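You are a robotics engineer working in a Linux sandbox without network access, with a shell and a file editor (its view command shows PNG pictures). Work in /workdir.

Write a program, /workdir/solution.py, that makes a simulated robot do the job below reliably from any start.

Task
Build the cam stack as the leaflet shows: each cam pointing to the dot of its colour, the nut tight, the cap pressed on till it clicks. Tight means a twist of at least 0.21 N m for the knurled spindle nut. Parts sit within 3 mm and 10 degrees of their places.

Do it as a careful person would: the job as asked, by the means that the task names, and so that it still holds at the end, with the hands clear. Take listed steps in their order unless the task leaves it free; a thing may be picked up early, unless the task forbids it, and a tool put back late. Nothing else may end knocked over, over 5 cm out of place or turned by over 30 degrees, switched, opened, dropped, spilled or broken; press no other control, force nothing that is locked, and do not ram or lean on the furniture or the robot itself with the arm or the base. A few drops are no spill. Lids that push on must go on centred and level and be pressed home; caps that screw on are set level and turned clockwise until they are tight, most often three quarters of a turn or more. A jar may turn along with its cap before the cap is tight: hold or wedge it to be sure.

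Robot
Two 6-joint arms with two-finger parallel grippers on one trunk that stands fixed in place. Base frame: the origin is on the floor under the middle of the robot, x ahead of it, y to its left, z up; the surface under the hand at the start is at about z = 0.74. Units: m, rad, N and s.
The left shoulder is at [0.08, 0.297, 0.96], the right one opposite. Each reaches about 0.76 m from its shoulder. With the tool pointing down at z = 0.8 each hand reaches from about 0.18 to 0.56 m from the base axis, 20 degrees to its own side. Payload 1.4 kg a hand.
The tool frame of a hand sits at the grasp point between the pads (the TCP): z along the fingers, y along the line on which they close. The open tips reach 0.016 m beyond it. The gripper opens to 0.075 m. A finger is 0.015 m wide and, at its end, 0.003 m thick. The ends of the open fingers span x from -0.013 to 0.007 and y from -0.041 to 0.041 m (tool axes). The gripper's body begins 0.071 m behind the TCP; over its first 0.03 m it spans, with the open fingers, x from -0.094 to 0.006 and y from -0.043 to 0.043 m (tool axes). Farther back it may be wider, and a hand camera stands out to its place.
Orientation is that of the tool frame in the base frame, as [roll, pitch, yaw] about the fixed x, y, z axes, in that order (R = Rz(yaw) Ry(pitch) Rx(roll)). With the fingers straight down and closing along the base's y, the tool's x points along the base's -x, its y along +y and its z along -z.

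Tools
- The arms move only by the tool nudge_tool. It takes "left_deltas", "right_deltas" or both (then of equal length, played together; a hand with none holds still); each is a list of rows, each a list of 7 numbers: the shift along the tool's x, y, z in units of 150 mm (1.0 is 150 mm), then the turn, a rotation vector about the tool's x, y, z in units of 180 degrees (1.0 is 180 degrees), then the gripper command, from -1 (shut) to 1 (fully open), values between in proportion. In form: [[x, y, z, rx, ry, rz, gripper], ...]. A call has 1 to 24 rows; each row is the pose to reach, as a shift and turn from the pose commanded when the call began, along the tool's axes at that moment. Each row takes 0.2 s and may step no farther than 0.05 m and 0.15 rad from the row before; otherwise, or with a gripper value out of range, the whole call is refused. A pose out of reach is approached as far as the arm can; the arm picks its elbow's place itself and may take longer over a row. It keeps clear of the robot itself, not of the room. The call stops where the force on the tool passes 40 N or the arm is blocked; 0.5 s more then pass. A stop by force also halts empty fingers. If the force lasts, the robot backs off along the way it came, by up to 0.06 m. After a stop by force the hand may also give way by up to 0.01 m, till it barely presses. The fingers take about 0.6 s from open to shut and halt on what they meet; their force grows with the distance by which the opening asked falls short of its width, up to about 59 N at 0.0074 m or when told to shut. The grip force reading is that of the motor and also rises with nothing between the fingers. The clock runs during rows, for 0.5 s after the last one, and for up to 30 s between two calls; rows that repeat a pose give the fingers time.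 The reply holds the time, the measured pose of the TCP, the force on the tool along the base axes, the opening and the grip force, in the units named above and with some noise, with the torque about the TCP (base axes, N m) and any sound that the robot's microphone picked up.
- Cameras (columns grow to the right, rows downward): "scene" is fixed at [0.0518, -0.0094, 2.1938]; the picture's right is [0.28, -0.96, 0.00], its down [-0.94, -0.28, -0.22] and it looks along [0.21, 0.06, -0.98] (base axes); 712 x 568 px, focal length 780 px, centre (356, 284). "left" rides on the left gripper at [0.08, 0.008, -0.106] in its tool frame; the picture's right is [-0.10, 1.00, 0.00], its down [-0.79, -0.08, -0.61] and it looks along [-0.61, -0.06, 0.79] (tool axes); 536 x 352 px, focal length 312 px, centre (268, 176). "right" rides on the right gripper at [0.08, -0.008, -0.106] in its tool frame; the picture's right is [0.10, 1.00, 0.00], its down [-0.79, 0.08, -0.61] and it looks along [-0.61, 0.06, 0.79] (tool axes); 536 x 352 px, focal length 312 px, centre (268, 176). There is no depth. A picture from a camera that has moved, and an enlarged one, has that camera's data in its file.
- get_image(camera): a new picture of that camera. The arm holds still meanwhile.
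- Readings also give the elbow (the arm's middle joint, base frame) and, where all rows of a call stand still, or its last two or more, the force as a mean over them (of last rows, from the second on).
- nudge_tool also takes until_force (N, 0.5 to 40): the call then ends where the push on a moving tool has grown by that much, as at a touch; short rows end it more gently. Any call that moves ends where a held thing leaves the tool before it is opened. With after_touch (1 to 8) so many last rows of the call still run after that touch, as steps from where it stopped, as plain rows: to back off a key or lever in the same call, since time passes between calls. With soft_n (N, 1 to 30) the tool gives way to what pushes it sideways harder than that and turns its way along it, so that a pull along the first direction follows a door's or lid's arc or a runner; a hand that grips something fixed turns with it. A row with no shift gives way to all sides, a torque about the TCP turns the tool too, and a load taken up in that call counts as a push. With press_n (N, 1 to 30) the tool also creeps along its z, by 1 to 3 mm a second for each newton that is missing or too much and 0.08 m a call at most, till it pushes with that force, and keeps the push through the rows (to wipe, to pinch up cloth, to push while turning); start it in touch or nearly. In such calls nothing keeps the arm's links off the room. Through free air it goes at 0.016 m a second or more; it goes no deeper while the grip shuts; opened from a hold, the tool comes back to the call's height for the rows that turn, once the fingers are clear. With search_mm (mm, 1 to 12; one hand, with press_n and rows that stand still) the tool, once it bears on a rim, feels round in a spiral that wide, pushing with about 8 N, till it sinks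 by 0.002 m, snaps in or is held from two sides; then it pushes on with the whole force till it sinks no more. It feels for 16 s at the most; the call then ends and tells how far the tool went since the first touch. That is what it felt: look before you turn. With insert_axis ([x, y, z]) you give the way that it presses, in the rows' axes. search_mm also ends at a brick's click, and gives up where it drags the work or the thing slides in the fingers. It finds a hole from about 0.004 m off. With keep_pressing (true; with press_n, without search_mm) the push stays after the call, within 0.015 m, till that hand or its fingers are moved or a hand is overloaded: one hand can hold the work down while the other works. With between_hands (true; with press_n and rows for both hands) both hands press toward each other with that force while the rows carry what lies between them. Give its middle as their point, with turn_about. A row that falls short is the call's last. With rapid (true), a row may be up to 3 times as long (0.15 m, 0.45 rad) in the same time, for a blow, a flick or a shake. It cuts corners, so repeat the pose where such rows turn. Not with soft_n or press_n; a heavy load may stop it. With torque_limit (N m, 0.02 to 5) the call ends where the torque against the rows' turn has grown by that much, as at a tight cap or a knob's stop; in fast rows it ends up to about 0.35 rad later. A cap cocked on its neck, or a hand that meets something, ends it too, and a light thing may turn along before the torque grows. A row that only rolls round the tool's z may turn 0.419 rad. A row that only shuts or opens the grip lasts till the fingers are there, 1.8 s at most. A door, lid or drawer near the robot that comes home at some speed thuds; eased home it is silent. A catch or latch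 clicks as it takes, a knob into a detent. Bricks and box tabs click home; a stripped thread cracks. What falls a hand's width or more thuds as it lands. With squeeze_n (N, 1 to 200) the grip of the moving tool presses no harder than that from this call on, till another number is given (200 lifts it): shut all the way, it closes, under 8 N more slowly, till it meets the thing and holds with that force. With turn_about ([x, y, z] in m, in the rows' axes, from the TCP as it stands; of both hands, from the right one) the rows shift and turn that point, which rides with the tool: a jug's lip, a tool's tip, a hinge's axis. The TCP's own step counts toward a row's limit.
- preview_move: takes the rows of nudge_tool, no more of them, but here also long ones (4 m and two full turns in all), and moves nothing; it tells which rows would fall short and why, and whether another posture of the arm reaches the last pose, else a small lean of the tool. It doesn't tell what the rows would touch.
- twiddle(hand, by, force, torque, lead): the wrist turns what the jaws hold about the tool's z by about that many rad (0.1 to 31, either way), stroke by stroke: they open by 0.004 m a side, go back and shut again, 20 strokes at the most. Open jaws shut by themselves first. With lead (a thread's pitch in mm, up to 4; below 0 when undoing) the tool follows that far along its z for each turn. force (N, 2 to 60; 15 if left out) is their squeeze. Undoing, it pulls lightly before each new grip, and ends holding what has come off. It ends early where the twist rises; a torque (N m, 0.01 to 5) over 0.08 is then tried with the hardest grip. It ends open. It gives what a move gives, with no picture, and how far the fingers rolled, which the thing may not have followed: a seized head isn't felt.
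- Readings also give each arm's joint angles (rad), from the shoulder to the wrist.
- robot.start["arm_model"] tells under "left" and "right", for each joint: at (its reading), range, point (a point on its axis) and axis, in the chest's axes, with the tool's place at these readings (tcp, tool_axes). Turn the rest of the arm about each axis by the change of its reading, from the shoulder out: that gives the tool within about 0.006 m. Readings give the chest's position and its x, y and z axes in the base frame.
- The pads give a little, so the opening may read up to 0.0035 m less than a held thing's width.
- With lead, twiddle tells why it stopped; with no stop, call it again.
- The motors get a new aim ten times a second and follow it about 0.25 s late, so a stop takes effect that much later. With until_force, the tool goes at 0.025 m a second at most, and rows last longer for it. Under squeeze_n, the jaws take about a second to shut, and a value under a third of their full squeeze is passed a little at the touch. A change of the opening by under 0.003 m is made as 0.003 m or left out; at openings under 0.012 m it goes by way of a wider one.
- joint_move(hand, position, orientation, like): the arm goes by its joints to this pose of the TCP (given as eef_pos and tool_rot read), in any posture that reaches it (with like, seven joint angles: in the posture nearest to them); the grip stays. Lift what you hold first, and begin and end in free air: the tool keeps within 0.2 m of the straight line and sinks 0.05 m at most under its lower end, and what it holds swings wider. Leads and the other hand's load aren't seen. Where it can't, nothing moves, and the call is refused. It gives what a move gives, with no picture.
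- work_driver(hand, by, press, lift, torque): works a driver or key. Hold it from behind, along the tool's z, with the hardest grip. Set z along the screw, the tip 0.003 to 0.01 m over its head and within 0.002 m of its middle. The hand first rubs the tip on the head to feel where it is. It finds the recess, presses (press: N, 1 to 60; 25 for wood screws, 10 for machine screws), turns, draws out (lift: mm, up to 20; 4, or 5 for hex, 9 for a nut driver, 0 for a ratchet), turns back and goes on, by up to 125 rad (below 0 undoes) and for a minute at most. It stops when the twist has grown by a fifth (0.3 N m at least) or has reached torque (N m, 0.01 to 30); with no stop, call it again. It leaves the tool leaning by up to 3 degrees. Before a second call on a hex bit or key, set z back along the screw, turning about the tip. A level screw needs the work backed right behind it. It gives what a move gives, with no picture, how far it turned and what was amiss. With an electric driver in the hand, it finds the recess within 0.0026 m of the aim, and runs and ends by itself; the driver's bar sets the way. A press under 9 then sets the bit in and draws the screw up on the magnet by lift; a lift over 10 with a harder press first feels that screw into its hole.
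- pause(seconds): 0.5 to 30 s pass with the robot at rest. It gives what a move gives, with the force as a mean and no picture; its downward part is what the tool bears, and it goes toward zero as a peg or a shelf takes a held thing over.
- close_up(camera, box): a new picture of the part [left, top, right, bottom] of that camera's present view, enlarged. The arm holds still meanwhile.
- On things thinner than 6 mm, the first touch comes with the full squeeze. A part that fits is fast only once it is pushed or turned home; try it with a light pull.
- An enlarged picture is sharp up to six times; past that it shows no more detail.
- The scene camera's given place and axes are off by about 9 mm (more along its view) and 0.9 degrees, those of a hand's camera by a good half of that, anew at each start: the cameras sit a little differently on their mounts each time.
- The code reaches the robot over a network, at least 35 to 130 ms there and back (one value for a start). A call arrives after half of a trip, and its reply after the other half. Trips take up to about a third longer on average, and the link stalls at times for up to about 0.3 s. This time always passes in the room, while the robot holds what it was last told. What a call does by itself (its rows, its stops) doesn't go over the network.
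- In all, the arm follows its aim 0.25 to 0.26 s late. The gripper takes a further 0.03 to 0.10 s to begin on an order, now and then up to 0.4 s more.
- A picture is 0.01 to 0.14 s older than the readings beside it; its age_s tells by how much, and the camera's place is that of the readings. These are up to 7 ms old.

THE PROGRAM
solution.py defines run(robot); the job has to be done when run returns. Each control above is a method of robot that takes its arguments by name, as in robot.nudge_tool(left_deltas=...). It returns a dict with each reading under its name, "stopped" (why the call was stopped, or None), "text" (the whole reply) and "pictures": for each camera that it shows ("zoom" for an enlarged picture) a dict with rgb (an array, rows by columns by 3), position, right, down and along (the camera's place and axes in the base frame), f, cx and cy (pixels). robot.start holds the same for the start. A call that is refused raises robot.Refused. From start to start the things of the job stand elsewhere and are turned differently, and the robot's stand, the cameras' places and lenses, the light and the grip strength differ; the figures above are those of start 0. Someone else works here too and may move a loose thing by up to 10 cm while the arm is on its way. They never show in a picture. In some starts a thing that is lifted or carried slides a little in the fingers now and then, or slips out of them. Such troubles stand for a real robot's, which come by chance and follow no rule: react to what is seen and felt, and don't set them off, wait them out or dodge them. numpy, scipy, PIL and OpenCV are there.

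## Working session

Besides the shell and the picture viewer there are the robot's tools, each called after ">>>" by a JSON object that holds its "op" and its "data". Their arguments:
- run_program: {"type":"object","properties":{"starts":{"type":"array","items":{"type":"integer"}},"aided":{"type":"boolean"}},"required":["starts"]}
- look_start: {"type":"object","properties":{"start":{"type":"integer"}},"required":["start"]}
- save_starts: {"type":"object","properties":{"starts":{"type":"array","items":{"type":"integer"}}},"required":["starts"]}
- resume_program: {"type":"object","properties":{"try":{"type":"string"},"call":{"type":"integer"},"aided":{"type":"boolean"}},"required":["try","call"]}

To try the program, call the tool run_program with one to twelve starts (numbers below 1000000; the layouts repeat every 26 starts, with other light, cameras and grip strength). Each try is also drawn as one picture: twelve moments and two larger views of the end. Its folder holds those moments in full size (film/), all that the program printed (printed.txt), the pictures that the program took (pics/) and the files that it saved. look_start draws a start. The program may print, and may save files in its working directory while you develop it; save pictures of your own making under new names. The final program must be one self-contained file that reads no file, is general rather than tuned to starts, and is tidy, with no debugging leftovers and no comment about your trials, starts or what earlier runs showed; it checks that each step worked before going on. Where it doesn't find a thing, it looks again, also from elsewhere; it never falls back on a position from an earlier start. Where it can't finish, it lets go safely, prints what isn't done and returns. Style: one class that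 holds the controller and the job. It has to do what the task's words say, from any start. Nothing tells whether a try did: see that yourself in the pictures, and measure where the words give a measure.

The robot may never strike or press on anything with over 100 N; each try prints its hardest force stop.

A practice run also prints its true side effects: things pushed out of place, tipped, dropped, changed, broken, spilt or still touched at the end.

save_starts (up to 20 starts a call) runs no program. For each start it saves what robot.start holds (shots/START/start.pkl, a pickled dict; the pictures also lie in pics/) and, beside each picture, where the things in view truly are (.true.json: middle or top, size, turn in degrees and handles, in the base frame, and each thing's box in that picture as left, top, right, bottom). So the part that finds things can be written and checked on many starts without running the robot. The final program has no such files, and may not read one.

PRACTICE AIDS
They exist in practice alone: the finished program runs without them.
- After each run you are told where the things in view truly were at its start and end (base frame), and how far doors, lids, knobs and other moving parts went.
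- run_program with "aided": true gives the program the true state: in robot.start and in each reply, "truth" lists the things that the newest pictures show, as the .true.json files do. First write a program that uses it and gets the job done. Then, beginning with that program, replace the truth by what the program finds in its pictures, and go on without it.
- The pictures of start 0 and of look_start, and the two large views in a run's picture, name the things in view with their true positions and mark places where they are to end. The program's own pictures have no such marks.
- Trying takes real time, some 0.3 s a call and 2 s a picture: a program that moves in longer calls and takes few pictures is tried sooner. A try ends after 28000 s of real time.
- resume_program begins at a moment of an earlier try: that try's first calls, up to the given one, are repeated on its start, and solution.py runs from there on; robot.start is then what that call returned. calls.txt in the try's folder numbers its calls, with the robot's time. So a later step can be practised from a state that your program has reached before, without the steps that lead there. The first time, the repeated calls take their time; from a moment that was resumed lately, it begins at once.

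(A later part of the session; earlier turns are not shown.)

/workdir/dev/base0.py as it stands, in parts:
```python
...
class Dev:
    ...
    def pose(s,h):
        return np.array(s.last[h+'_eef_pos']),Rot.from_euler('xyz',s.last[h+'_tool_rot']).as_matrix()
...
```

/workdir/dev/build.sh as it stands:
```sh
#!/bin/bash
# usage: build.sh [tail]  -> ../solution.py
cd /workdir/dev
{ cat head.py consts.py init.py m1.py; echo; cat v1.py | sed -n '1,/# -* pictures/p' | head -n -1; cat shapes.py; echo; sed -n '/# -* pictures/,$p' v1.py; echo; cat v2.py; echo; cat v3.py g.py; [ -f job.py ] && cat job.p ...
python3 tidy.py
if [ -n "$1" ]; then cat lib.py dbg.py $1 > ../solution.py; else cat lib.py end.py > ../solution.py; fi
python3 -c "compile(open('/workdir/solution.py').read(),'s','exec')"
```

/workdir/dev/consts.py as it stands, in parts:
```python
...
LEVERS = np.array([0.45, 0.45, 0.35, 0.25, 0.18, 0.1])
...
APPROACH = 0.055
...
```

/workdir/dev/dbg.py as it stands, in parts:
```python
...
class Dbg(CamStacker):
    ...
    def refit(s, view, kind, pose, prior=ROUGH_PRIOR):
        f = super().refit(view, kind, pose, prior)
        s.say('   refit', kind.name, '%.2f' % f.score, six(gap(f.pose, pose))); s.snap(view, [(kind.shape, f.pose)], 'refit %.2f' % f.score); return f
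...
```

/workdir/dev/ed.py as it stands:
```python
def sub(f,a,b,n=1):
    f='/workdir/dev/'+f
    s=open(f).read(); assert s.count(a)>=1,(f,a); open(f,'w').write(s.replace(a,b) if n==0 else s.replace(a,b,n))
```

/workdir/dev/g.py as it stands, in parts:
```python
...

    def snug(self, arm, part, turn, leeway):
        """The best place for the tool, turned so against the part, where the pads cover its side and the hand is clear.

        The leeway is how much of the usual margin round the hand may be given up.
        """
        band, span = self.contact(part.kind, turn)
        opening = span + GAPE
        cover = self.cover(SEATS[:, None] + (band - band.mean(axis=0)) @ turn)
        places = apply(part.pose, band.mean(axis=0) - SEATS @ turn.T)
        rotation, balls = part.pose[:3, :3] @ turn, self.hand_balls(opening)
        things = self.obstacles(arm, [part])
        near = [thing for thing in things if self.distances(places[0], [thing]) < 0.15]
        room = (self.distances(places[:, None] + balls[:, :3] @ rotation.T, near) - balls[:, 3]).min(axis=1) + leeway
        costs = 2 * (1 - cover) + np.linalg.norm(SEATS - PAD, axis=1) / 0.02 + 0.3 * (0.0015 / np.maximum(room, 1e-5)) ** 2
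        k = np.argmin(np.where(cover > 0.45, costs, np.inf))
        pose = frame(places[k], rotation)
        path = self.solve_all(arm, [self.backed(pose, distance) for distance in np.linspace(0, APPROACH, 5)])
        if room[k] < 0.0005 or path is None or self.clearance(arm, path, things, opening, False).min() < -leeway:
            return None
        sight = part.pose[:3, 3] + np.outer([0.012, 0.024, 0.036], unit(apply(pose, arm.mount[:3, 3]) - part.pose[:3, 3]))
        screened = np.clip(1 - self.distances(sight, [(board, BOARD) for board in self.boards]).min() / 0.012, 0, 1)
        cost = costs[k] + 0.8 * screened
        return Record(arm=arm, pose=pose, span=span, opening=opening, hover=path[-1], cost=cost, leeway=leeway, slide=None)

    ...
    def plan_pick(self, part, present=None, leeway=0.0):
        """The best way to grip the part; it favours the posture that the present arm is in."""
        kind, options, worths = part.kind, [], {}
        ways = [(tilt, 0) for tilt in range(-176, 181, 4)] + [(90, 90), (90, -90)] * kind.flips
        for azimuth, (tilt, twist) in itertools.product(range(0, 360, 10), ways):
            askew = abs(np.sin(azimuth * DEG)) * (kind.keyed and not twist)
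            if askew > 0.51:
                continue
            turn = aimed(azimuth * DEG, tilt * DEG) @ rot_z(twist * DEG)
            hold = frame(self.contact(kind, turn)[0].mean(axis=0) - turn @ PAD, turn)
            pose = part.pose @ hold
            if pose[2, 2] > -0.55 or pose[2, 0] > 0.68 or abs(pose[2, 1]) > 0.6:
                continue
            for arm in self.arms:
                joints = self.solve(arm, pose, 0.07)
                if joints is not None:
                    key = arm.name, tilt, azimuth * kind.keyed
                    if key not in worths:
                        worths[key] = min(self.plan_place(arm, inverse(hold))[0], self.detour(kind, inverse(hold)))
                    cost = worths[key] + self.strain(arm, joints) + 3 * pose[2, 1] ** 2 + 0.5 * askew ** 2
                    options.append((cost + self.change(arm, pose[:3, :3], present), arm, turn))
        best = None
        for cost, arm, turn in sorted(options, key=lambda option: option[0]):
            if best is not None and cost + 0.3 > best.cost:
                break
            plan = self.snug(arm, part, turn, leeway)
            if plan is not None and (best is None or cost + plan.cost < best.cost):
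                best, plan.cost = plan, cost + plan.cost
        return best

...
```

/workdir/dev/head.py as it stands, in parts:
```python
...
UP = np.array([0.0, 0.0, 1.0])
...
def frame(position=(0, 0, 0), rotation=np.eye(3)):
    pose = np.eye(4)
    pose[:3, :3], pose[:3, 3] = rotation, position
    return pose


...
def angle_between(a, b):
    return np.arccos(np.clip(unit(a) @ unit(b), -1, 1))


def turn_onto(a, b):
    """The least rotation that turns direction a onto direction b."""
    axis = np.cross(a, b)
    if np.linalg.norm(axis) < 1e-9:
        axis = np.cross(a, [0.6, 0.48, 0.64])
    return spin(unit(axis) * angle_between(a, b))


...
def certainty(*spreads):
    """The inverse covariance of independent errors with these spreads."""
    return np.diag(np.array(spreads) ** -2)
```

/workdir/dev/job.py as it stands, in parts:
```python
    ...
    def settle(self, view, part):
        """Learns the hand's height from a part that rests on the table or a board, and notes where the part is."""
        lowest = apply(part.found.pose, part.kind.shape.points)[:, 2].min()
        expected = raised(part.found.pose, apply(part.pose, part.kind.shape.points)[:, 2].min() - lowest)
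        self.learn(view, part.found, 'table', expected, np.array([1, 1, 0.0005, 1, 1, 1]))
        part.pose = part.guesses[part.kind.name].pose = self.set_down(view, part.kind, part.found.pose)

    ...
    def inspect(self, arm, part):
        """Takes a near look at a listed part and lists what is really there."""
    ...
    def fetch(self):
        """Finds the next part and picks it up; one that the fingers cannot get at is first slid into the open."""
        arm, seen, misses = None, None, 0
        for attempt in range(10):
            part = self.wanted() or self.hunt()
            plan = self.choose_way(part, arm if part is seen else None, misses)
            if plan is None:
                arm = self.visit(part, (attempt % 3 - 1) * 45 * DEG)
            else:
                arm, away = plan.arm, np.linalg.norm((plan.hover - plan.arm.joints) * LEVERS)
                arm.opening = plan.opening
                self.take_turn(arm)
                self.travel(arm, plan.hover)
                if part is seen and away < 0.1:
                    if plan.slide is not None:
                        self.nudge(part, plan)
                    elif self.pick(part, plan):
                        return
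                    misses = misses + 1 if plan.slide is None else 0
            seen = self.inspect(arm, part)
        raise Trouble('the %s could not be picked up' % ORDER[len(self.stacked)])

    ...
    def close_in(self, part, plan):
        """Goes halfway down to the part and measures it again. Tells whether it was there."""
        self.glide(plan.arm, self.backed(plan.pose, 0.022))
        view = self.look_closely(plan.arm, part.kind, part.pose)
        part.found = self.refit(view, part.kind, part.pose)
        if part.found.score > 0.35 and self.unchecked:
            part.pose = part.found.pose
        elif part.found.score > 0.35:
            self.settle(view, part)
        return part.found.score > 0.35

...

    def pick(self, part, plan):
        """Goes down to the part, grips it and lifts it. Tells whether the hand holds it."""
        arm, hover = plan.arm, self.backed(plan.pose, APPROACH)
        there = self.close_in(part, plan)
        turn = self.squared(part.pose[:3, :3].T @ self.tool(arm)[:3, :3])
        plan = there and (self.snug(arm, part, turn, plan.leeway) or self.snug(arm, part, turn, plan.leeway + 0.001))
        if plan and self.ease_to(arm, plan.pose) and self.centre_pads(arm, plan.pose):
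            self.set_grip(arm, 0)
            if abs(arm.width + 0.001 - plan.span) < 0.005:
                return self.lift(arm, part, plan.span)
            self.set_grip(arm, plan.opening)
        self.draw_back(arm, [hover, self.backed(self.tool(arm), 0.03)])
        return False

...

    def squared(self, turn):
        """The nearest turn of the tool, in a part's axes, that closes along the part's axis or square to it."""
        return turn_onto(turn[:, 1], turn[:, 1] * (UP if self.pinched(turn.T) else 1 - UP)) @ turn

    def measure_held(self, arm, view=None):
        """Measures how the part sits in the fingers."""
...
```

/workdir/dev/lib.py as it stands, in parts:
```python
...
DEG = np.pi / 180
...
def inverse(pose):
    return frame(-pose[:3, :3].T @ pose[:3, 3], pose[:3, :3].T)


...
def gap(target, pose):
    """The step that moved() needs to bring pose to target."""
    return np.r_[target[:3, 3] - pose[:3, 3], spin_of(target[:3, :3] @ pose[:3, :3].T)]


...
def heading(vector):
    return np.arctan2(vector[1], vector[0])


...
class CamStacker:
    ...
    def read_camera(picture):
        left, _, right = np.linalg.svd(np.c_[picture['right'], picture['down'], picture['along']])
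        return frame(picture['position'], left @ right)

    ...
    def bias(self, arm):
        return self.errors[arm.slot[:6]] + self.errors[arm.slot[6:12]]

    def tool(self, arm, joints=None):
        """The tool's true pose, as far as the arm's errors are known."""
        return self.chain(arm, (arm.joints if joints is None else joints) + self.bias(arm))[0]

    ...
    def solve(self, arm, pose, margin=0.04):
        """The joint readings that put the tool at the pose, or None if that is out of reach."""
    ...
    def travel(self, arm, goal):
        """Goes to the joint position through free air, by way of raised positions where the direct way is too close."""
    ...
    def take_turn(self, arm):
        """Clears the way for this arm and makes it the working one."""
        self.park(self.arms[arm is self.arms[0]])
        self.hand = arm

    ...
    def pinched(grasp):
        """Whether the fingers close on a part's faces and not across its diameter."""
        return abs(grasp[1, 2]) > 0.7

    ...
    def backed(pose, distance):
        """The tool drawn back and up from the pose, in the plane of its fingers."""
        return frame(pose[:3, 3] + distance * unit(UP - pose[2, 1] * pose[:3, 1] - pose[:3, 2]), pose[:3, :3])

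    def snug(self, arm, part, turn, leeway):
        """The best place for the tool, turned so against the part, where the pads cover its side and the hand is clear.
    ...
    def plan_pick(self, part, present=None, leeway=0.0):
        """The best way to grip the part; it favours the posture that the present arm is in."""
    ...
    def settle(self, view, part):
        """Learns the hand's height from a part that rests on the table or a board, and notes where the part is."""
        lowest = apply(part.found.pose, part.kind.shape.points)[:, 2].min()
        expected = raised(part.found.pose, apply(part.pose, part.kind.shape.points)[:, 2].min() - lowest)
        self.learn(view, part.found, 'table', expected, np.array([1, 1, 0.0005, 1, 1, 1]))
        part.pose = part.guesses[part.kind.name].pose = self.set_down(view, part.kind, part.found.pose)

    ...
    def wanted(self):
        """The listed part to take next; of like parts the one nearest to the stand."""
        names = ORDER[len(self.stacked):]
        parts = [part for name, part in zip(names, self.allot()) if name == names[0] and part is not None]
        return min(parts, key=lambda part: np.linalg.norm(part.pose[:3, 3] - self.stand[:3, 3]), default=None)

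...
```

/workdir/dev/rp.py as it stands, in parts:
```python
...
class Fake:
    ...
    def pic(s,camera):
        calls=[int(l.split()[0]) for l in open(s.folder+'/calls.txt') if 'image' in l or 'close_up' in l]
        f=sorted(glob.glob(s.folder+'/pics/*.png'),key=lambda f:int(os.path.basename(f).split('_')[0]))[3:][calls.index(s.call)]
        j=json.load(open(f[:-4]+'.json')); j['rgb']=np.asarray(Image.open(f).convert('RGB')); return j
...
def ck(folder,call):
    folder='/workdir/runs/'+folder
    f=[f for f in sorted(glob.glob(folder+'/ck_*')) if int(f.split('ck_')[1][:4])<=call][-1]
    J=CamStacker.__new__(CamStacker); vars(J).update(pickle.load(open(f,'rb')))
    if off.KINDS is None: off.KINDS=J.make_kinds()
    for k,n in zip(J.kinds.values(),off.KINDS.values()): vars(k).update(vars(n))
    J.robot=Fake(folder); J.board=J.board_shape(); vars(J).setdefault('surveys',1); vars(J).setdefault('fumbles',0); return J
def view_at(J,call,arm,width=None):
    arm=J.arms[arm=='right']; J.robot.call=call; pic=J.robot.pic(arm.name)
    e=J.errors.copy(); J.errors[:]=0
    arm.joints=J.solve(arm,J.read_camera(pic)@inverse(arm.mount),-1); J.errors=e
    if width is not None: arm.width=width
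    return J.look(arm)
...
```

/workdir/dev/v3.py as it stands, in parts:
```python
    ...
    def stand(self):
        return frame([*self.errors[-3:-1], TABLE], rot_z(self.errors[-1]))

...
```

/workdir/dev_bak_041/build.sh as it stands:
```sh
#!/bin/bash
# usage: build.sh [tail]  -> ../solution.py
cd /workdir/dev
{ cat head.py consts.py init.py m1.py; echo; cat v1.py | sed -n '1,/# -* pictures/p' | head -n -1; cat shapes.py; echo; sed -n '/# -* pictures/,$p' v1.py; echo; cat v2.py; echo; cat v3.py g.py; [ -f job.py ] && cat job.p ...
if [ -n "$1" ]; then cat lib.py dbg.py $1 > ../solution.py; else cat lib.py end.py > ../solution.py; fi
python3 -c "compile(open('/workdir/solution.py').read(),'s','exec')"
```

```bash
cd /workdir/dev; cat consts.py | head -90; grep -n "def set_down" -A22 v3.py; grep -n "def learn" -A32 v2.py v3.py v1.py | cut -d- -f3- | head -60; ls ../runs/043_start78/ck_0[23]*
```

```text
# The arm: links in m, and how far friction holds each joint behind its aim, in rad.
SHOULDER = np.array([0.06, 0.3, 0.96])
TURRET = np.array([0.02, 0.0, 0.0])
UPPER_ARM = np.array([0.0, 0.0, 0.264])
FOREARM = np.array([0.245, 0.0, 0.06])
WRIST = np.array([0.0, 0.0, -0.074])
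HAND = np.array([0.044, 0.0, 0.1663])
STRAIGHT_ELBOW = 0.42
DEAD_BAND = np.array([8, 21, 15, 14, 9.5, 12]) * 1e-3
LEAST_STEP = np.array([3, 5, 5, 5, 3, 4]) * 1e-3
SCATTER = np.array([2, 3, 3, 2.5, 2, 2]) * 1e-3
STIFFNESS = np.array([80, 80, 80, 10, 10, 10])
PLAY = 0.003

# The robot's own body, with a margin: its trunk, its shoulders and its mast, as (pose, half sizes).
BODY = [(frame(), (0.182, 0.49, 0.88)), (frame([0.06, 0.3, 0]), (0.08, 1.01)), (frame([0.06, -0.3, 0]), (0.08, 1.01)),
        (frame([-0.05, 0, 0]), (0.06, 3))]

# Travel: how far each joint moves the hand, ways to raise it, its resting place, and where it looks (reach, bearing).
LEVERS = np.array([0.45, 0.45, 0.35, 0.25, 0.18, 0.1])
LIFTS = np.array([[0, -back, fold, pitch, 0, 0] for back, fold, pitch in (
    (0, 0, 0), (0.2, 0, 0), (0.45, 0, 0), (0.25, 0, 0.25), (0.5, 0, 0.3), (0.6, 0.3, 0.1), (1.0, 0.4, 0.1), (0.1, -0.25, 0.2))])
REST = np.array([0.24, 0.44, 0.99])
SCAN = ((0.22, 25), (0.34, 20), (0.45, 15), (0.56, 10), (0.58, -20), (0.47, -25), (0.36, -32), (0.25, -35))

# The gripper, in tool axes: a finger's outline as the hand camera sees it, its cross-sections in mm
# (z, back edge, thickness), and the middle of its tip.
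OPEN = 0.075
FINGER = np.array([[7.2, 18.5, -39], [7.2, 13.1, -26], [7.2, 7.6, -13], [7.2, 5.3, -1], [7, 2.7, 14.3], [5.7, 2.1, 16.3],
                   [5.7, 0.3, 16.3], [-4.3, 0.3, 16.3], [-13.3, 0.3, 7], [-19.5, 0.3, -1], [-26.1, 0.3, -13],
                   [-33.9, 0.3, -26]]) * MM
FIN = ((15, -5.6, 2.5), (12, -8.5, 3), (9, -11.4, 3.6), (5.5, -14.8, 4.2), (1.5, -18.6, 5), (-3.5, -23.2, 5.8),
       (-9, -28, 7), (-16, -34, 9), (-25, -42, 12.5), (-36, -58, 17), (-48, -92, 21))
PAD = np.array([0.001, 0.0, 0.0108])
TIP = np.array([0.0007, 0.0, 0.0163])

# The kit: heights on the stand above its foot, its dots counter-clockwise, and the leaflet's order.
TABLE = 0.74
BOARD = np.array([0.13, 0.1, 0.009])
STAND_RADIUS = 0.0535
DECK, STEP, HEX_TOP, THREAD_TOP, PIN_TOP = 0.0197, 0.0246, 0.1215, 0.132, 0.172
CAP_DEPTH = 0.016
DOTS = ('yellow', 'white', 'orange', 'green', 'blue', 'red')
DOT_PLACES = np.array([[0.0426 * np.cos(k * 60 * DEG), 0.0426 * np.sin(k * 60 * DEG), DECK] for k in range(6)])
ORDER = ('red', 'ring', 'white', 'ring', 'green', 'ring', 'yellow', 'ring', 'blue', 'ring', 'orange', 'nut', 'sleeve', 'cap')

# Where each kind of part can come to rest short of its place.
LEDGES = dict(cam=HEX_TOP, ring=HEX_TOP, nut=THREAD_TOP, sleeve=PIN_TOP - 0.001, cap=PIN_TOP - 0.002)

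# The nut: its thread, half a stroke of the hand, the twist aimed at, and the push that keeps the stand from turning.
PITCH = 0.0015
SWING = 65 * DEG
TWIST = 0.31
HOLD_DOWN = 12

# The cams' hues, and the table's tint, by which each camera's colour cast is judged.
HUES = dict(red=-22 * DEG, orange=2 * DEG, yellow=26 * DEG, green=102 * DEG, blue=180 * DEG)
TABLE_TINT = np.array([0.03, 0.17])

# The map of the table, and how far a first guess of a part's pose is trusted.
CELL = 0.004
GRID = np.dstack(np.mgrid[0.1:0.9:CELL, -0.72:0.72:CELL])
ROUGH_PRIOR = certainty(0.008, 0.008, 0.008, 0.3, 0.3, 0.3)
WAYS = np.array([np.cos(np.arange(12) * 15 * DEG), np.sin(np.arange(12) * 15 * DEG)])
FIT_NOISE = np.array([0.0004] * 3 + [0.003] * 3)

# Grasps: places on the pads for the middle of a part, the play of the open fingers, the length of the last straight
# move to a part and to the pin, and what it costs to set a part down and pick it up again.
SEATS = np.array([[x, 0, z] for x in np.arange(-5, 6, 2) for z in np.arange(7, 15.1, 0.5)]) * MM
GAPE = 0.012
APPROACH = 0.055
HOVER = 0.014
REGRASP = 4.0

# How far the towed stand falls short of the hand's aim, and how far a part is slid to get at it.
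TOW_LAG = 0.01
NUDGE = 0.035

# Where a part catches on the spindle: the shifts along the tool's x and y, and the turns, with which to try again.
RETRIES = np.array([(0, 0, 0), (0, 0, 0), (1.3, 0, 2), (-1.3, 0, -2), (0, 1.2, -2), (0, -1.2, 2),
                    (2.6, 0, 0), (-2.6, 0, 0)]) * [MM, MM, DEG]

# When to give up: after so many setbacks in all, or so many moves on one step of the leaflet.
SETBACKS = 30
MOVES = 40

Trouble = RuntimeError

280:    def set_down(self, view, kind, pose):
281-        """The pose shifted along the line of sight until the part rests on the table or on a board."""
282-        sight, lowest = unit(pose[:3, 3] - view.pose[:3, 3]), apply(pose, kind.shape.points)[:, 2].min()
283-        options = []
284-        for height, side in ((TABLE, -1), (TABLE + 2 * BOARD[2], 1)):
285-            shift = sight * (height - lowest) / min(sight[2], -0.1)
286-            options.append((np.linalg.norm(shift) + 1.5 * max(side * (self.overhang(pose[:3, 3] + shift) - 0.004), 0), shift))
287-        return moved(pose, np.r_[min(options, key=lambda option: option[0])[1], 0, 0, 0])
288-
289-    def identify(self, view, point, names, slack, pixels=None):
290-        """A part near the point in the view, as each of the named kinds would best explain it."""
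291-        guesses = {}
292-        for name in names:
293-            kind = self.kinds[name]
294-            found = self.search(view, kind, point, slack)
295-            pose = self.set_down(view, kind, found.pose)
296-            afloat = np.linalg.norm(pose[:3, 3] - found.pose[:3, 3]) / np.linalg.norm(point - view.pose[:3, 3])
297-            covered = 1 if pixels is None else self.silhouette(view, apply(found.pose, kind.shape.points), 1)[pixels].mean()
298-            tint = self.tint_of(view, kind, found.pose)
299-            likely = covered * np.exp(-(afloat / 0.2) ** 2) * self.colour_match(name, tint)
300-            merit = found.merit * found.score * found.seen ** 2 * likely
301-            guesses[name] = Record(kind=kind, pose=pose, merit=merit, tint=tint, found=found)
302-        best = max(guesses.values(), key=lambda guess: guess.merit * guess.kind.shape.span ** 0.25)
v3.py:38:    def learn(self, view, found, target, expected=None, loose=np.zeros(6)):
        """Updates the arm's errors from a fit whose true pose is known but for the loose directions."""
        local = inverse(view.pose) @ found.pose
        sight = np.r_[found.pose[:3, 3] - view.pose[:3, 3], 0, 0, 0]
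        noise = np.linalg.inv(found.info + np.eye(6)) + np.diag(FIT_NOISE ** 2 + loose ** 2) + np.outer(sight, sight) * 0.004 ** 2
        before = self.errors.copy()
        for _ in range(3):
            seen = self.refresh(view).pose @ local
            rates = self.sensitivity(view, seen[:3, 3], target)
            surprise = gap(self.stand if target == 'stand' else expected, seen) + rates @ (self.errors - before)
            weight = np.linalg.inv(rates @ self.doubt @ rates.T + noise)
            gain = self.doubt @ rates.T @ weight
            self.errors = before + gain @ surprise
        agrees = surprise @ weight @ surprise < 50
        if agrees:
            self.doubt = self.doubt - gain @ rates @ self.doubt
            self.doubt = (self.doubt + self.doubt.T) / 2
        else:
            self.errors = before
        found.pose = self.refresh(view).pose @ local
        return agrees

    def refresh(self, view):
        view.pose = self.tool(view.arm, view.joints) @ self.lens(view.arm)
        return view

    def look(self, arm, points=None, pad=12):
        """A new picture from the hand, enlarged around the points if any are given."""
        if points is None:
            picture = self.robot.get_image(camera=arm.name)['pictures'][arm.name]
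        else:
            arm.camera.pose, size = self.tool(arm) @ self.lens(arm), arm.camera.size
            pixels = np.clip(self.project(arm.camera, points), 0, size)
../runs/043_start78/ck_0209_4h.pkl
../runs/043_start78/ck_0223_4u.pkl
../runs/043_start78/ck_0226_5.pkl
../runs/043_start78/ck_0238_5h.pkl
../runs/043_start78/ck_0252_5u.pkl
../runs/043_start78/ck_0255_6.pkl
../runs/043_start78/ck_0271_6h.pkl
../runs/043_start78/ck_0277_6.pkl
../runs/043_start78/ck_0323_6r.pkl
../runs/043_start78/ck_0330_6.pkl
../runs/043_start78/ck_0362_6r.pkl
../runs/043_start78/ck_0368_6.pkl
../runs/043_start78/ck_0399_6r.pkl
```

```bash
cd /workdir/dev; cat > t78.py <<'EOF'
from rp import *
np.set_printoptions(precision=2,suppress=True,linewidth=200)
J=ck('043_start78',323)
R=J.arms[1]
print('limits',R.limits.T, 'bias',J.bias(R)/DEG)
part=J.wanted(); print(part.pose)
for call in (318,321,323,351,354):
    J.robot.call=call; pic=J.robot.pic('right')
    e=J.errors.copy(); J.errors[:]=0
    j=J.solve(R,J.read_camera(pic)@inverse(R.mount),-1); J.errors=e
    print(call,j)
for present in (None,R):
    p=J.plan_pick(part,present); print(p.cost,p.arm.name,J.solve(p.arm,p.pose,-1),p.hover)
L=J.arms[0]
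print('stand',J.stand[:3,3], [ (b[:2,3],heading(b[:3,0])/DEG) for b in J.boards])
EOF
python3 t78.py; sed -n 1,37p v3.py
```

```text
limits [[-2.58 -1.54  0.42 -1.54  0.03 -2.06]
 [ 3.02  2.06  3.05  1.54  3.11  2.06]] bias [-0.55 -0.04  0.82  1.26 -1.22  4.19]
[[-0.99  0.07  0.08  0.35]
 [-0.07 -1.   -0.02  0.18]
 [ 0.08 -0.03  1.    0.75]
 [ 0.    0.    0.    1.  ]]
318 [ 1.22  1.2   0.69  1.12  1.88 -1.94]
321 [ 1.17  1.29  0.62  1.13  1.79 -1.96]
323 [ 1.17  1.27  0.54  1.24  1.79 -1.94]
351 [ 1.2   1.25  0.56  1.21  1.87 -1.93]
354 [ 1.15  1.3   0.59  1.16  1.73 -1.96]
2.494437857725754 right [ 1.16  1.34  0.58  1.11  1.77 -1.97] [ 1.17  1.28  0.49  1.26  1.77 -1.96]
2.5204208011333114 right [ 1.16  1.34  0.58  1.11  1.77 -1.97] [ 1.17  1.28  0.49  1.26  1.77 -1.96]
stand [0.36 0.04 0.74] [(array([ 0.41, -0.17]), np.float64(88.11243738899749)), (array([0.47, 0.39]), np.float64(94.38879759562262))]

    # ------------------------------------------------------------- calibration

    @property
    def stand(self):
        return frame([*self.errors[-3:-1], TABLE], rot_z(self.errors[-1]))

    def forget(self, indices, spread):
        """Lets these errors be found anew."""
        self.doubt[indices, :] = self.doubt[:, indices] = 0
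        self.doubt[indices, indices] = np.square(spread)

    def jostle(self, turn):
        """Allows for the hand having shifted the stand a little and turned it by about so much."""
        self.doubt[[-3, -2, -1], [-3, -2, -1]] += np.square([0.02 * turn, 0.02 * turn, turn])

    def loosen(self, arm, turned):
        """What is known of the joints' play fades as they turn."""
        play, kept = arm.slot[6:12], np.exp(-turned)
        self.errors[play] *= kept
        self.doubt[play, :] *= kept
        self.doubt[:, play] *= kept
        self.doubt[play, play] += (1 - kept ** 2) * PLAY ** 2

    def sensitivity(self, view, place, target):
        """How the errors shift a thing seen at the place against the stand, the table or the fingers."""
        arm = view.arm
        tool, axes, points = self.chain(arm, view.joints + self.bias(arm))
        rates = np.zeros((6, len(self.errors)))
        rates[:3, arm.slot[12:15]] = tool[:3, :3]
        rates[:, arm.slot[15:]] = self.rates(tool[:3, :3].T, view.pose[:3, 3], place)
        if target != 'fingers':
            rates[:, arm.slot[:12]] = np.tile(self.rates(axes, points, place), 2)
        if target == 'stand':
            rates[[0, 1, 5], [-3, -2, -1]] = -1
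        return rates
```

```bash
cd /workdir/dev; cp -r /workdir/dev /workdir/dev_bak_043 2>/dev/null; python3 - <<'EOF'
from ed import sub
sub('job.py','''        """Learns the hand's height from a part that rests on the table or a board, and notes where the part is."""
''','''        """Learns the hand's height from a part that rests on the table or a board, and notes where the part is."""
        axis = part.found.pose[:3, 2]
        if abs(axis[2]) > np.cos(LEAST_LEAN):
            part.found.pose = frame(part.found.pose[:3, 3], turn_onto(axis, np.sign(axis[2]) * UP) @ part.found.pose[:3, :3])
''')
sub('consts.py','''# The map of the table, and how far a first guess of a part's pose is trusted.
''','''# The map of the table, how far a first guess of a part's pose is trusted, and the least tilt of a part that leans on a thing.
''')
sub('consts.py','''ROUGH_PRIOR = certainty(0.008, 0.008, 0.008, 0.3, 0.3, 0.3)
''','''ROUGH_PRIOR = certainty(0.008, 0.008, 0.008, 0.3, 0.3, 0.3)
LEAST_LEAN = 9 * DEG
''')
sub('job.py','''        arm, seen, misses = None, None, 0
        for attempt in range(10):
''','''        arm, seen, misses, looks = None, None, 0, 0
        for attempt in range(12):
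''')
sub('job.py','''                arm, away = plan.arm, np.linalg.norm((plan.hover - plan.arm.joints) * LEVERS)
                arm.opening = plan.opening
                self.take_turn(arm)
                self.travel(arm, plan.hover)
                if part is seen and away < 0.1:
''','''                settled = np.linalg.norm((plan.hover - plan.arm.joints) * LEVERS) < 0.1 or plan.arm is arm and looks > 3
                arm = plan.arm
                arm.opening = plan.opening
                self.take_turn(arm)
                self.travel(arm, plan.hover)
                if part is seen and settled:
''')
sub('job.py','''                    misses = misses + 1 if plan.slide is None else 0
            seen = self.inspect(arm, part)
''','''                    misses, looks = misses + 1 if plan.slide is None else 0, 0
            seen, looks = self.inspect(arm, part), looks + 1
''')
sub('job.py','''        there = self.close_in(part, plan)
        turn = self.squared(part.pose[:3, :3].T @ self.tool(arm)[:3, :3])
        plan = there and (self.snug(arm, part, turn, plan.leeway) or self.snug(arm, part, turn, plan.leeway + 0.001))
''','''        plan = self.close_in(part, plan) and self.replan(part, plan)
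''')
sub('job.py','''    def pick(self, part, plan):
''','''    def replan(self, part, plan):
        """The grasp fitted to the part as last seen: square to it if that can be done, else as the hand is turned."""
        turn = part.pose[:3, :3].T @ self.tool(plan.arm)[:3, :3]
        square = turn_onto(turn[:, 1], turn[:, 1] * (UP if self.pinched(turn.T) else 1 - UP)) @ turn
        turns = [square, turn] if angle_between(square[:, 1], turn[:, 1]) < 8 * DEG else [square]
        plans = (self.snug(plan.arm, part, turn, plan.leeway + more) for turn in turns for more in (0, 0.001))
        return next(filter(None, plans), None)

    def pick(self, part, plan):
''')
sub('job.py','''    def squared(self, turn):
        """The nearest turn of the tool, in a part's axes, that closes along the part's axis or square to it."""
        return turn_onto(turn[:, 1], turn[:, 1] * (UP if self.pinched(turn.T) else 1 - UP)) @ turn

''','')
EOF
grep -n "squared" *.py | grep -v "^lib\|^[a-z][0-9]*\.py" | head; cat head.py | sed -n 1,90p; cat s2.py
```

```text
"""Builds the cam stack: six cams with spacer rings between them, then the nut, the sleeve and the cap."""
import itertools
from types import SimpleNamespace as Record

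import cv2
import numpy as np
from scipy.optimize import linear_sum_assignment
from scipy.spatial.transform import Rotation

MM = 0.001
DEG = np.pi / 180
UP = np.array([0.0, 0.0, 1.0])
DOWN = np.diag([-1.0, 1.0, -1.0])


def unit(v):
    return v / np.maximum(np.linalg.norm(v, axis=-1, keepdims=True), 1e-12)


def wrap(angle):
    return (angle + np.pi) % (2 * np.pi) - np.pi


def spin(vector):
    return cv2.Rodrigues(np.asarray(vector, float))[0]


def spin_of(matrix):
    return Rotation.from_matrix(matrix).as_rotvec()


def rot_x(a):
    return np.array([[1, 0, 0], [0, np.cos(a), -np.sin(a)], [0, np.sin(a), np.cos(a)]])


def rot_y(a):
    return np.array([[np.cos(a), 0, np.sin(a)], [0, 1, 0], [-np.sin(a), 0, np.cos(a)]])


def rot_z(a):
    return np.array([[np.cos(a), -np.sin(a), 0], [np.sin(a), np.cos(a), 0], [0, 0, 1]])


def frame(position=(0, 0, 0), rotation=np.eye(3)):
    pose = np.eye(4)
    pose[:3, :3], pose[:3, 3] = rotation, position
    return pose


def inverse(pose):
    return frame(-pose[:3, :3].T @ pose[:3, 3], pose[:3, :3].T)


def apply(pose, points):
    return np.asarray(points) @ pose[:3, :3].T + pose[:3, 3]


def moved(pose, step):
    """The pose shifted by step[:3] and turned about its own origin by step[3:], both in outer axes."""
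    return frame(pose[:3, 3] + step[:3], spin(step[3:]) @ pose[:3, :3])


def gap(target, pose):
    """The step that moved() needs to bring pose to target."""
    return np.r_[target[:3, 3] - pose[:3, 3], spin_of(target[:3, :3] @ pose[:3, :3].T)]


def angle_between(a, b):
    return np.arccos(np.clip(unit(a) @ unit(b), -1, 1))


def turn_onto(a, b):
    """The least rotation that turns direction a onto direction b."""
    axis = np.cross(a, b)
    if np.linalg.norm(axis) < 1e-9:
        axis = np.cross(a, [0.6, 0.48, 0.64])
    return spin(unit(axis) * angle_between(a, b))


def aimed(azimuth, tilt, roll=0.0):
    """The tool pointing down, its fingers tilted out toward the azimuth and then rolled to the side."""
    return rot_z(azimuth) @ rot_y(-tilt) @ rot_x(roll) @ DOWN


def raised(pose, height):
    return frame(pose[:3, 3] + height * UP, pose[:3, :3])


def heading(vector):
    return np.arctan2(vector[1], vector[0])
def run(robot):
    t0 = time.time()
    J = Dbg(Spy(robot))
    try: J.run()
    except SystemExit: pass
    print('stacked', len(J.stacked), 'real %.0f' % (time.time() - t0))
```

```bash
cd /workdir/dev; ./build.sh s2.py; cat > t78.py <<'EOF'
from rp import *
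np.set_printoptions(precision=2,suppress=True,linewidth=200)
J=ck('043_start78',330)
R=J.arms[1]
for call in (333,336,339,342,345,351):
    part=J.wanted(); view_at(J,call,'right'); seen=J.inspect(R,part)
    p=J.plan_pick(seen,R); print(call,seen.pose[:3,3]*1e3,np.arccos(abs(seen.pose[2,2]))/DEG,p.cost,np.linalg.norm((p.hover-R.joints)*LEVERS))
v=view_at(J,354,'right'); seen.found=J.refit(v,seen.kind,seen.pose); J.settle(v,seen); q=J.replan(seen,p); print(seen.pose[:3,3]*1e3, q and q.cost)
EOF
python3 t78.py
```

```text
333 [350.61 182.35 747.44] 9.801608164743193 3.903560424427389 0.3151729526339422
336 [354.6  182.63 744.46] 0.02797103187397329 4.037954246247855 0.40352232903077556
339 [350.01 182.84 744.46] 0.028139386369715268 2.641492028281077 0.01550274624352027
342 [355.55 181.99 744.46] 0.022139700302234624 3.3200360216336513 0.32225861528357236
345 [350.21 182.61 744.45] 0.012080760482113564 2.621140952506627 0.005912360063959778
351 [349.91 182.74 744.45] 0.012478387276474106 2.620581760357016 0.003967581561897551
[352.37 180.93 744.46] None
```

```bash
cd /workdir/dev; cat >> t78.py <<'EOF'
print('now',R.joints,'plan',J.solve(R,p.pose,-1),p.hover)
print(gap(J.tool(R),J.backed(p.pose,0.022))*[1e3,1e3,1e3,57,57,57])
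T=J.tool(R); pose=frame(p.pose[:3,3]+[0.0025,-0.0018,0],T[:3,:3])
for d in (0,0.022,0.055): print(d,J.solve(R,J.backed(pose,d),-1))
turn=seen.pose[:3,:3].T@T[:3,:3]; sq=turn_onto(turn[:,1],turn[:,1]*(1-UP))@turn
pose=frame(pose[:3,3],seen.pose[:3,:3]@sq)
for d in (0,0.022,0.055): print(d,J.solve(R,J.backed(pose,d),-1))
EOF
python3 t78.py | tail -8
```

```text
now [ 1.15  1.3   0.59  1.16  1.73 -1.96] plan [ 1.19  1.33  0.64  1.06  1.86 -1.94] [ 1.2   1.26  0.57  1.21  1.86 -1.93]
[ 1.81 -4.19 -3.13  1.79  6.96 -0.35]
0 [ 1.15  1.36  0.54  1.14  1.73 -1.97]
0.022 [ 1.15  1.33  0.52  1.2   1.73 -1.96]
0.055 [ 1.16  1.31  0.42  1.32  1.73 -1.96]
0 [ 1.15  1.42  0.41  1.23  1.74 -1.97]
0.022 [ 1.15  1.42  0.34  1.31  1.74 -1.96]
0.055 None
```

```bash
cd /workdir/dev; python3 - <<'EOF'
from ed import sub
sub('consts.py','LEAST_LEAN = 9 * DEG','LEAST_LEAN = 13 * DEG')
sub('job.py','''        """The grasp fitted to the part as last seen: square to it if that can be done, else as the hand is turned."""
        turn = part.pose[:3, :3].T @ self.tool(plan.arm)[:3, :3]
        square = turn_onto(turn[:, 1], turn[:, 1] * (UP if self.pinched(turn.T) else 1 - UP)) @ turn
        turns = [square, turn] if angle_between(square[:, 1], turn[:, 1]) < 8 * DEG else [square]
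        plans = (self.snug(plan.arm, part, turn, plan.leeway + more) for turn in turns for more in (0, 0.001))
        return next(filter(None, plans), None)
''','''        """The grasp fitted to the part as last seen: square to it if that can be done, else turned as it was planned."""
        turn, planned = (part.pose[:3, :3].T @ pose[:3, :3] for pose in (self.tool(plan.arm), plan.pose))
        square = turn_onto(turn[:, 1], turn[:, 1] * (UP if self.pinched(turn.T) else 1 - UP)) @ turn
        turns = [square, planned] if angle_between(square[:, 1], planned[:, 1]) < 8 * DEG else [square]
        plans = (self.snug(plan.arm, part, turn, plan.leeway + more, HALFWAY) for turn in turns for more in (0, 0.001))
        return next(filter(None, plans), None)
''')
sub('job.py','self.backed(plan.pose, 0.022)','self.backed(plan.pose, HALFWAY)')
sub('g.py','def snug(self, arm, part, turn, leeway):','def snug(self, arm, part, turn, leeway, approach):')
sub('g.py','for distance in np.linspace(0, APPROACH, 5)])','for distance in np.linspace(0, approach, 5)])')
sub('g.py','plan = self.snug(arm, part, turn, leeway)','plan = self.snug(arm, part, turn, leeway, APPROACH)')
sub('consts.py','''APPROACH = 0.055
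''','''APPROACH, HALFWAY = 0.055, 0.022
''')
sub('consts.py','''# Grasps: places on the pads for the middle of a part, the play of the open fingers, the length of the last straight
# move to a part and to the pin, and what it costs to set a part down and pick it up again.''','''# Grasps: places on the pads for the middle of a part, the play of the open fingers, the last straight move to a part and
# where it halts for a look, the last straight move to the pin, and what it costs to set a part down and pick it up again.''')
EOF
grep -n "snug" dbg.py mc.py; ./build.sh s2.py; python3 t78.py | head -7; grep -n "def pick" -A14 job.py
```

```text
333 [349.89 182.44 744.46] 0.0164748451186536 2.6785820533485323 0.022123071914774185
336 [354.23 182.66 744.46] 0.016122672078068768 4.030487355623642 0.40205171332942663
339 [350.01 182.96 744.46] 0.021790062196067647 2.6423267194295015 0.015647989222363726
342 [355.22 182.06 744.45] 0.015644125363796838 3.3108148202695933 0.3218645810785199
345 [350.15 182.86 744.45] 0.010583218790627218 2.6313029173716354 0.0035147871746781184
351 [349.89 182.81 744.45] 0.009870653782856658 2.6198297110448205 0.0038371688702332433
[352.38 180.96 744.46] 1.1806643469526308
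206:    def pick(self, part, plan):
207-        """Goes down to the part, grips it and lifts it. Tells whether the hand holds it."""
208-        arm, hover = plan.arm, self.backed(plan.pose, APPROACH)
209-        plan = self.close_in(part, plan) and self.replan(part, plan)
210-        if plan and self.ease_to(arm, plan.pose) and self.centre_pads(arm, plan.pose):
211-            self.set_grip(arm, 0)
212-            if abs(arm.width + 0.001 - plan.span) < 0.005:
213-                return self.lift(arm, part, plan.span)
214-            self.set_grip(arm, plan.opening)
215-        self.draw_back(arm, [hover, self.backed(self.tool(arm), 0.03)])
216-        return False
217-
218-    def lift(self, arm, part, span):
219-        """Lifts the gripped part, and puts it back if it hangs at the very edge of the pads. Tells whether it was kept."""
220-        tool, kind = self.tool(arm), part.kind
```

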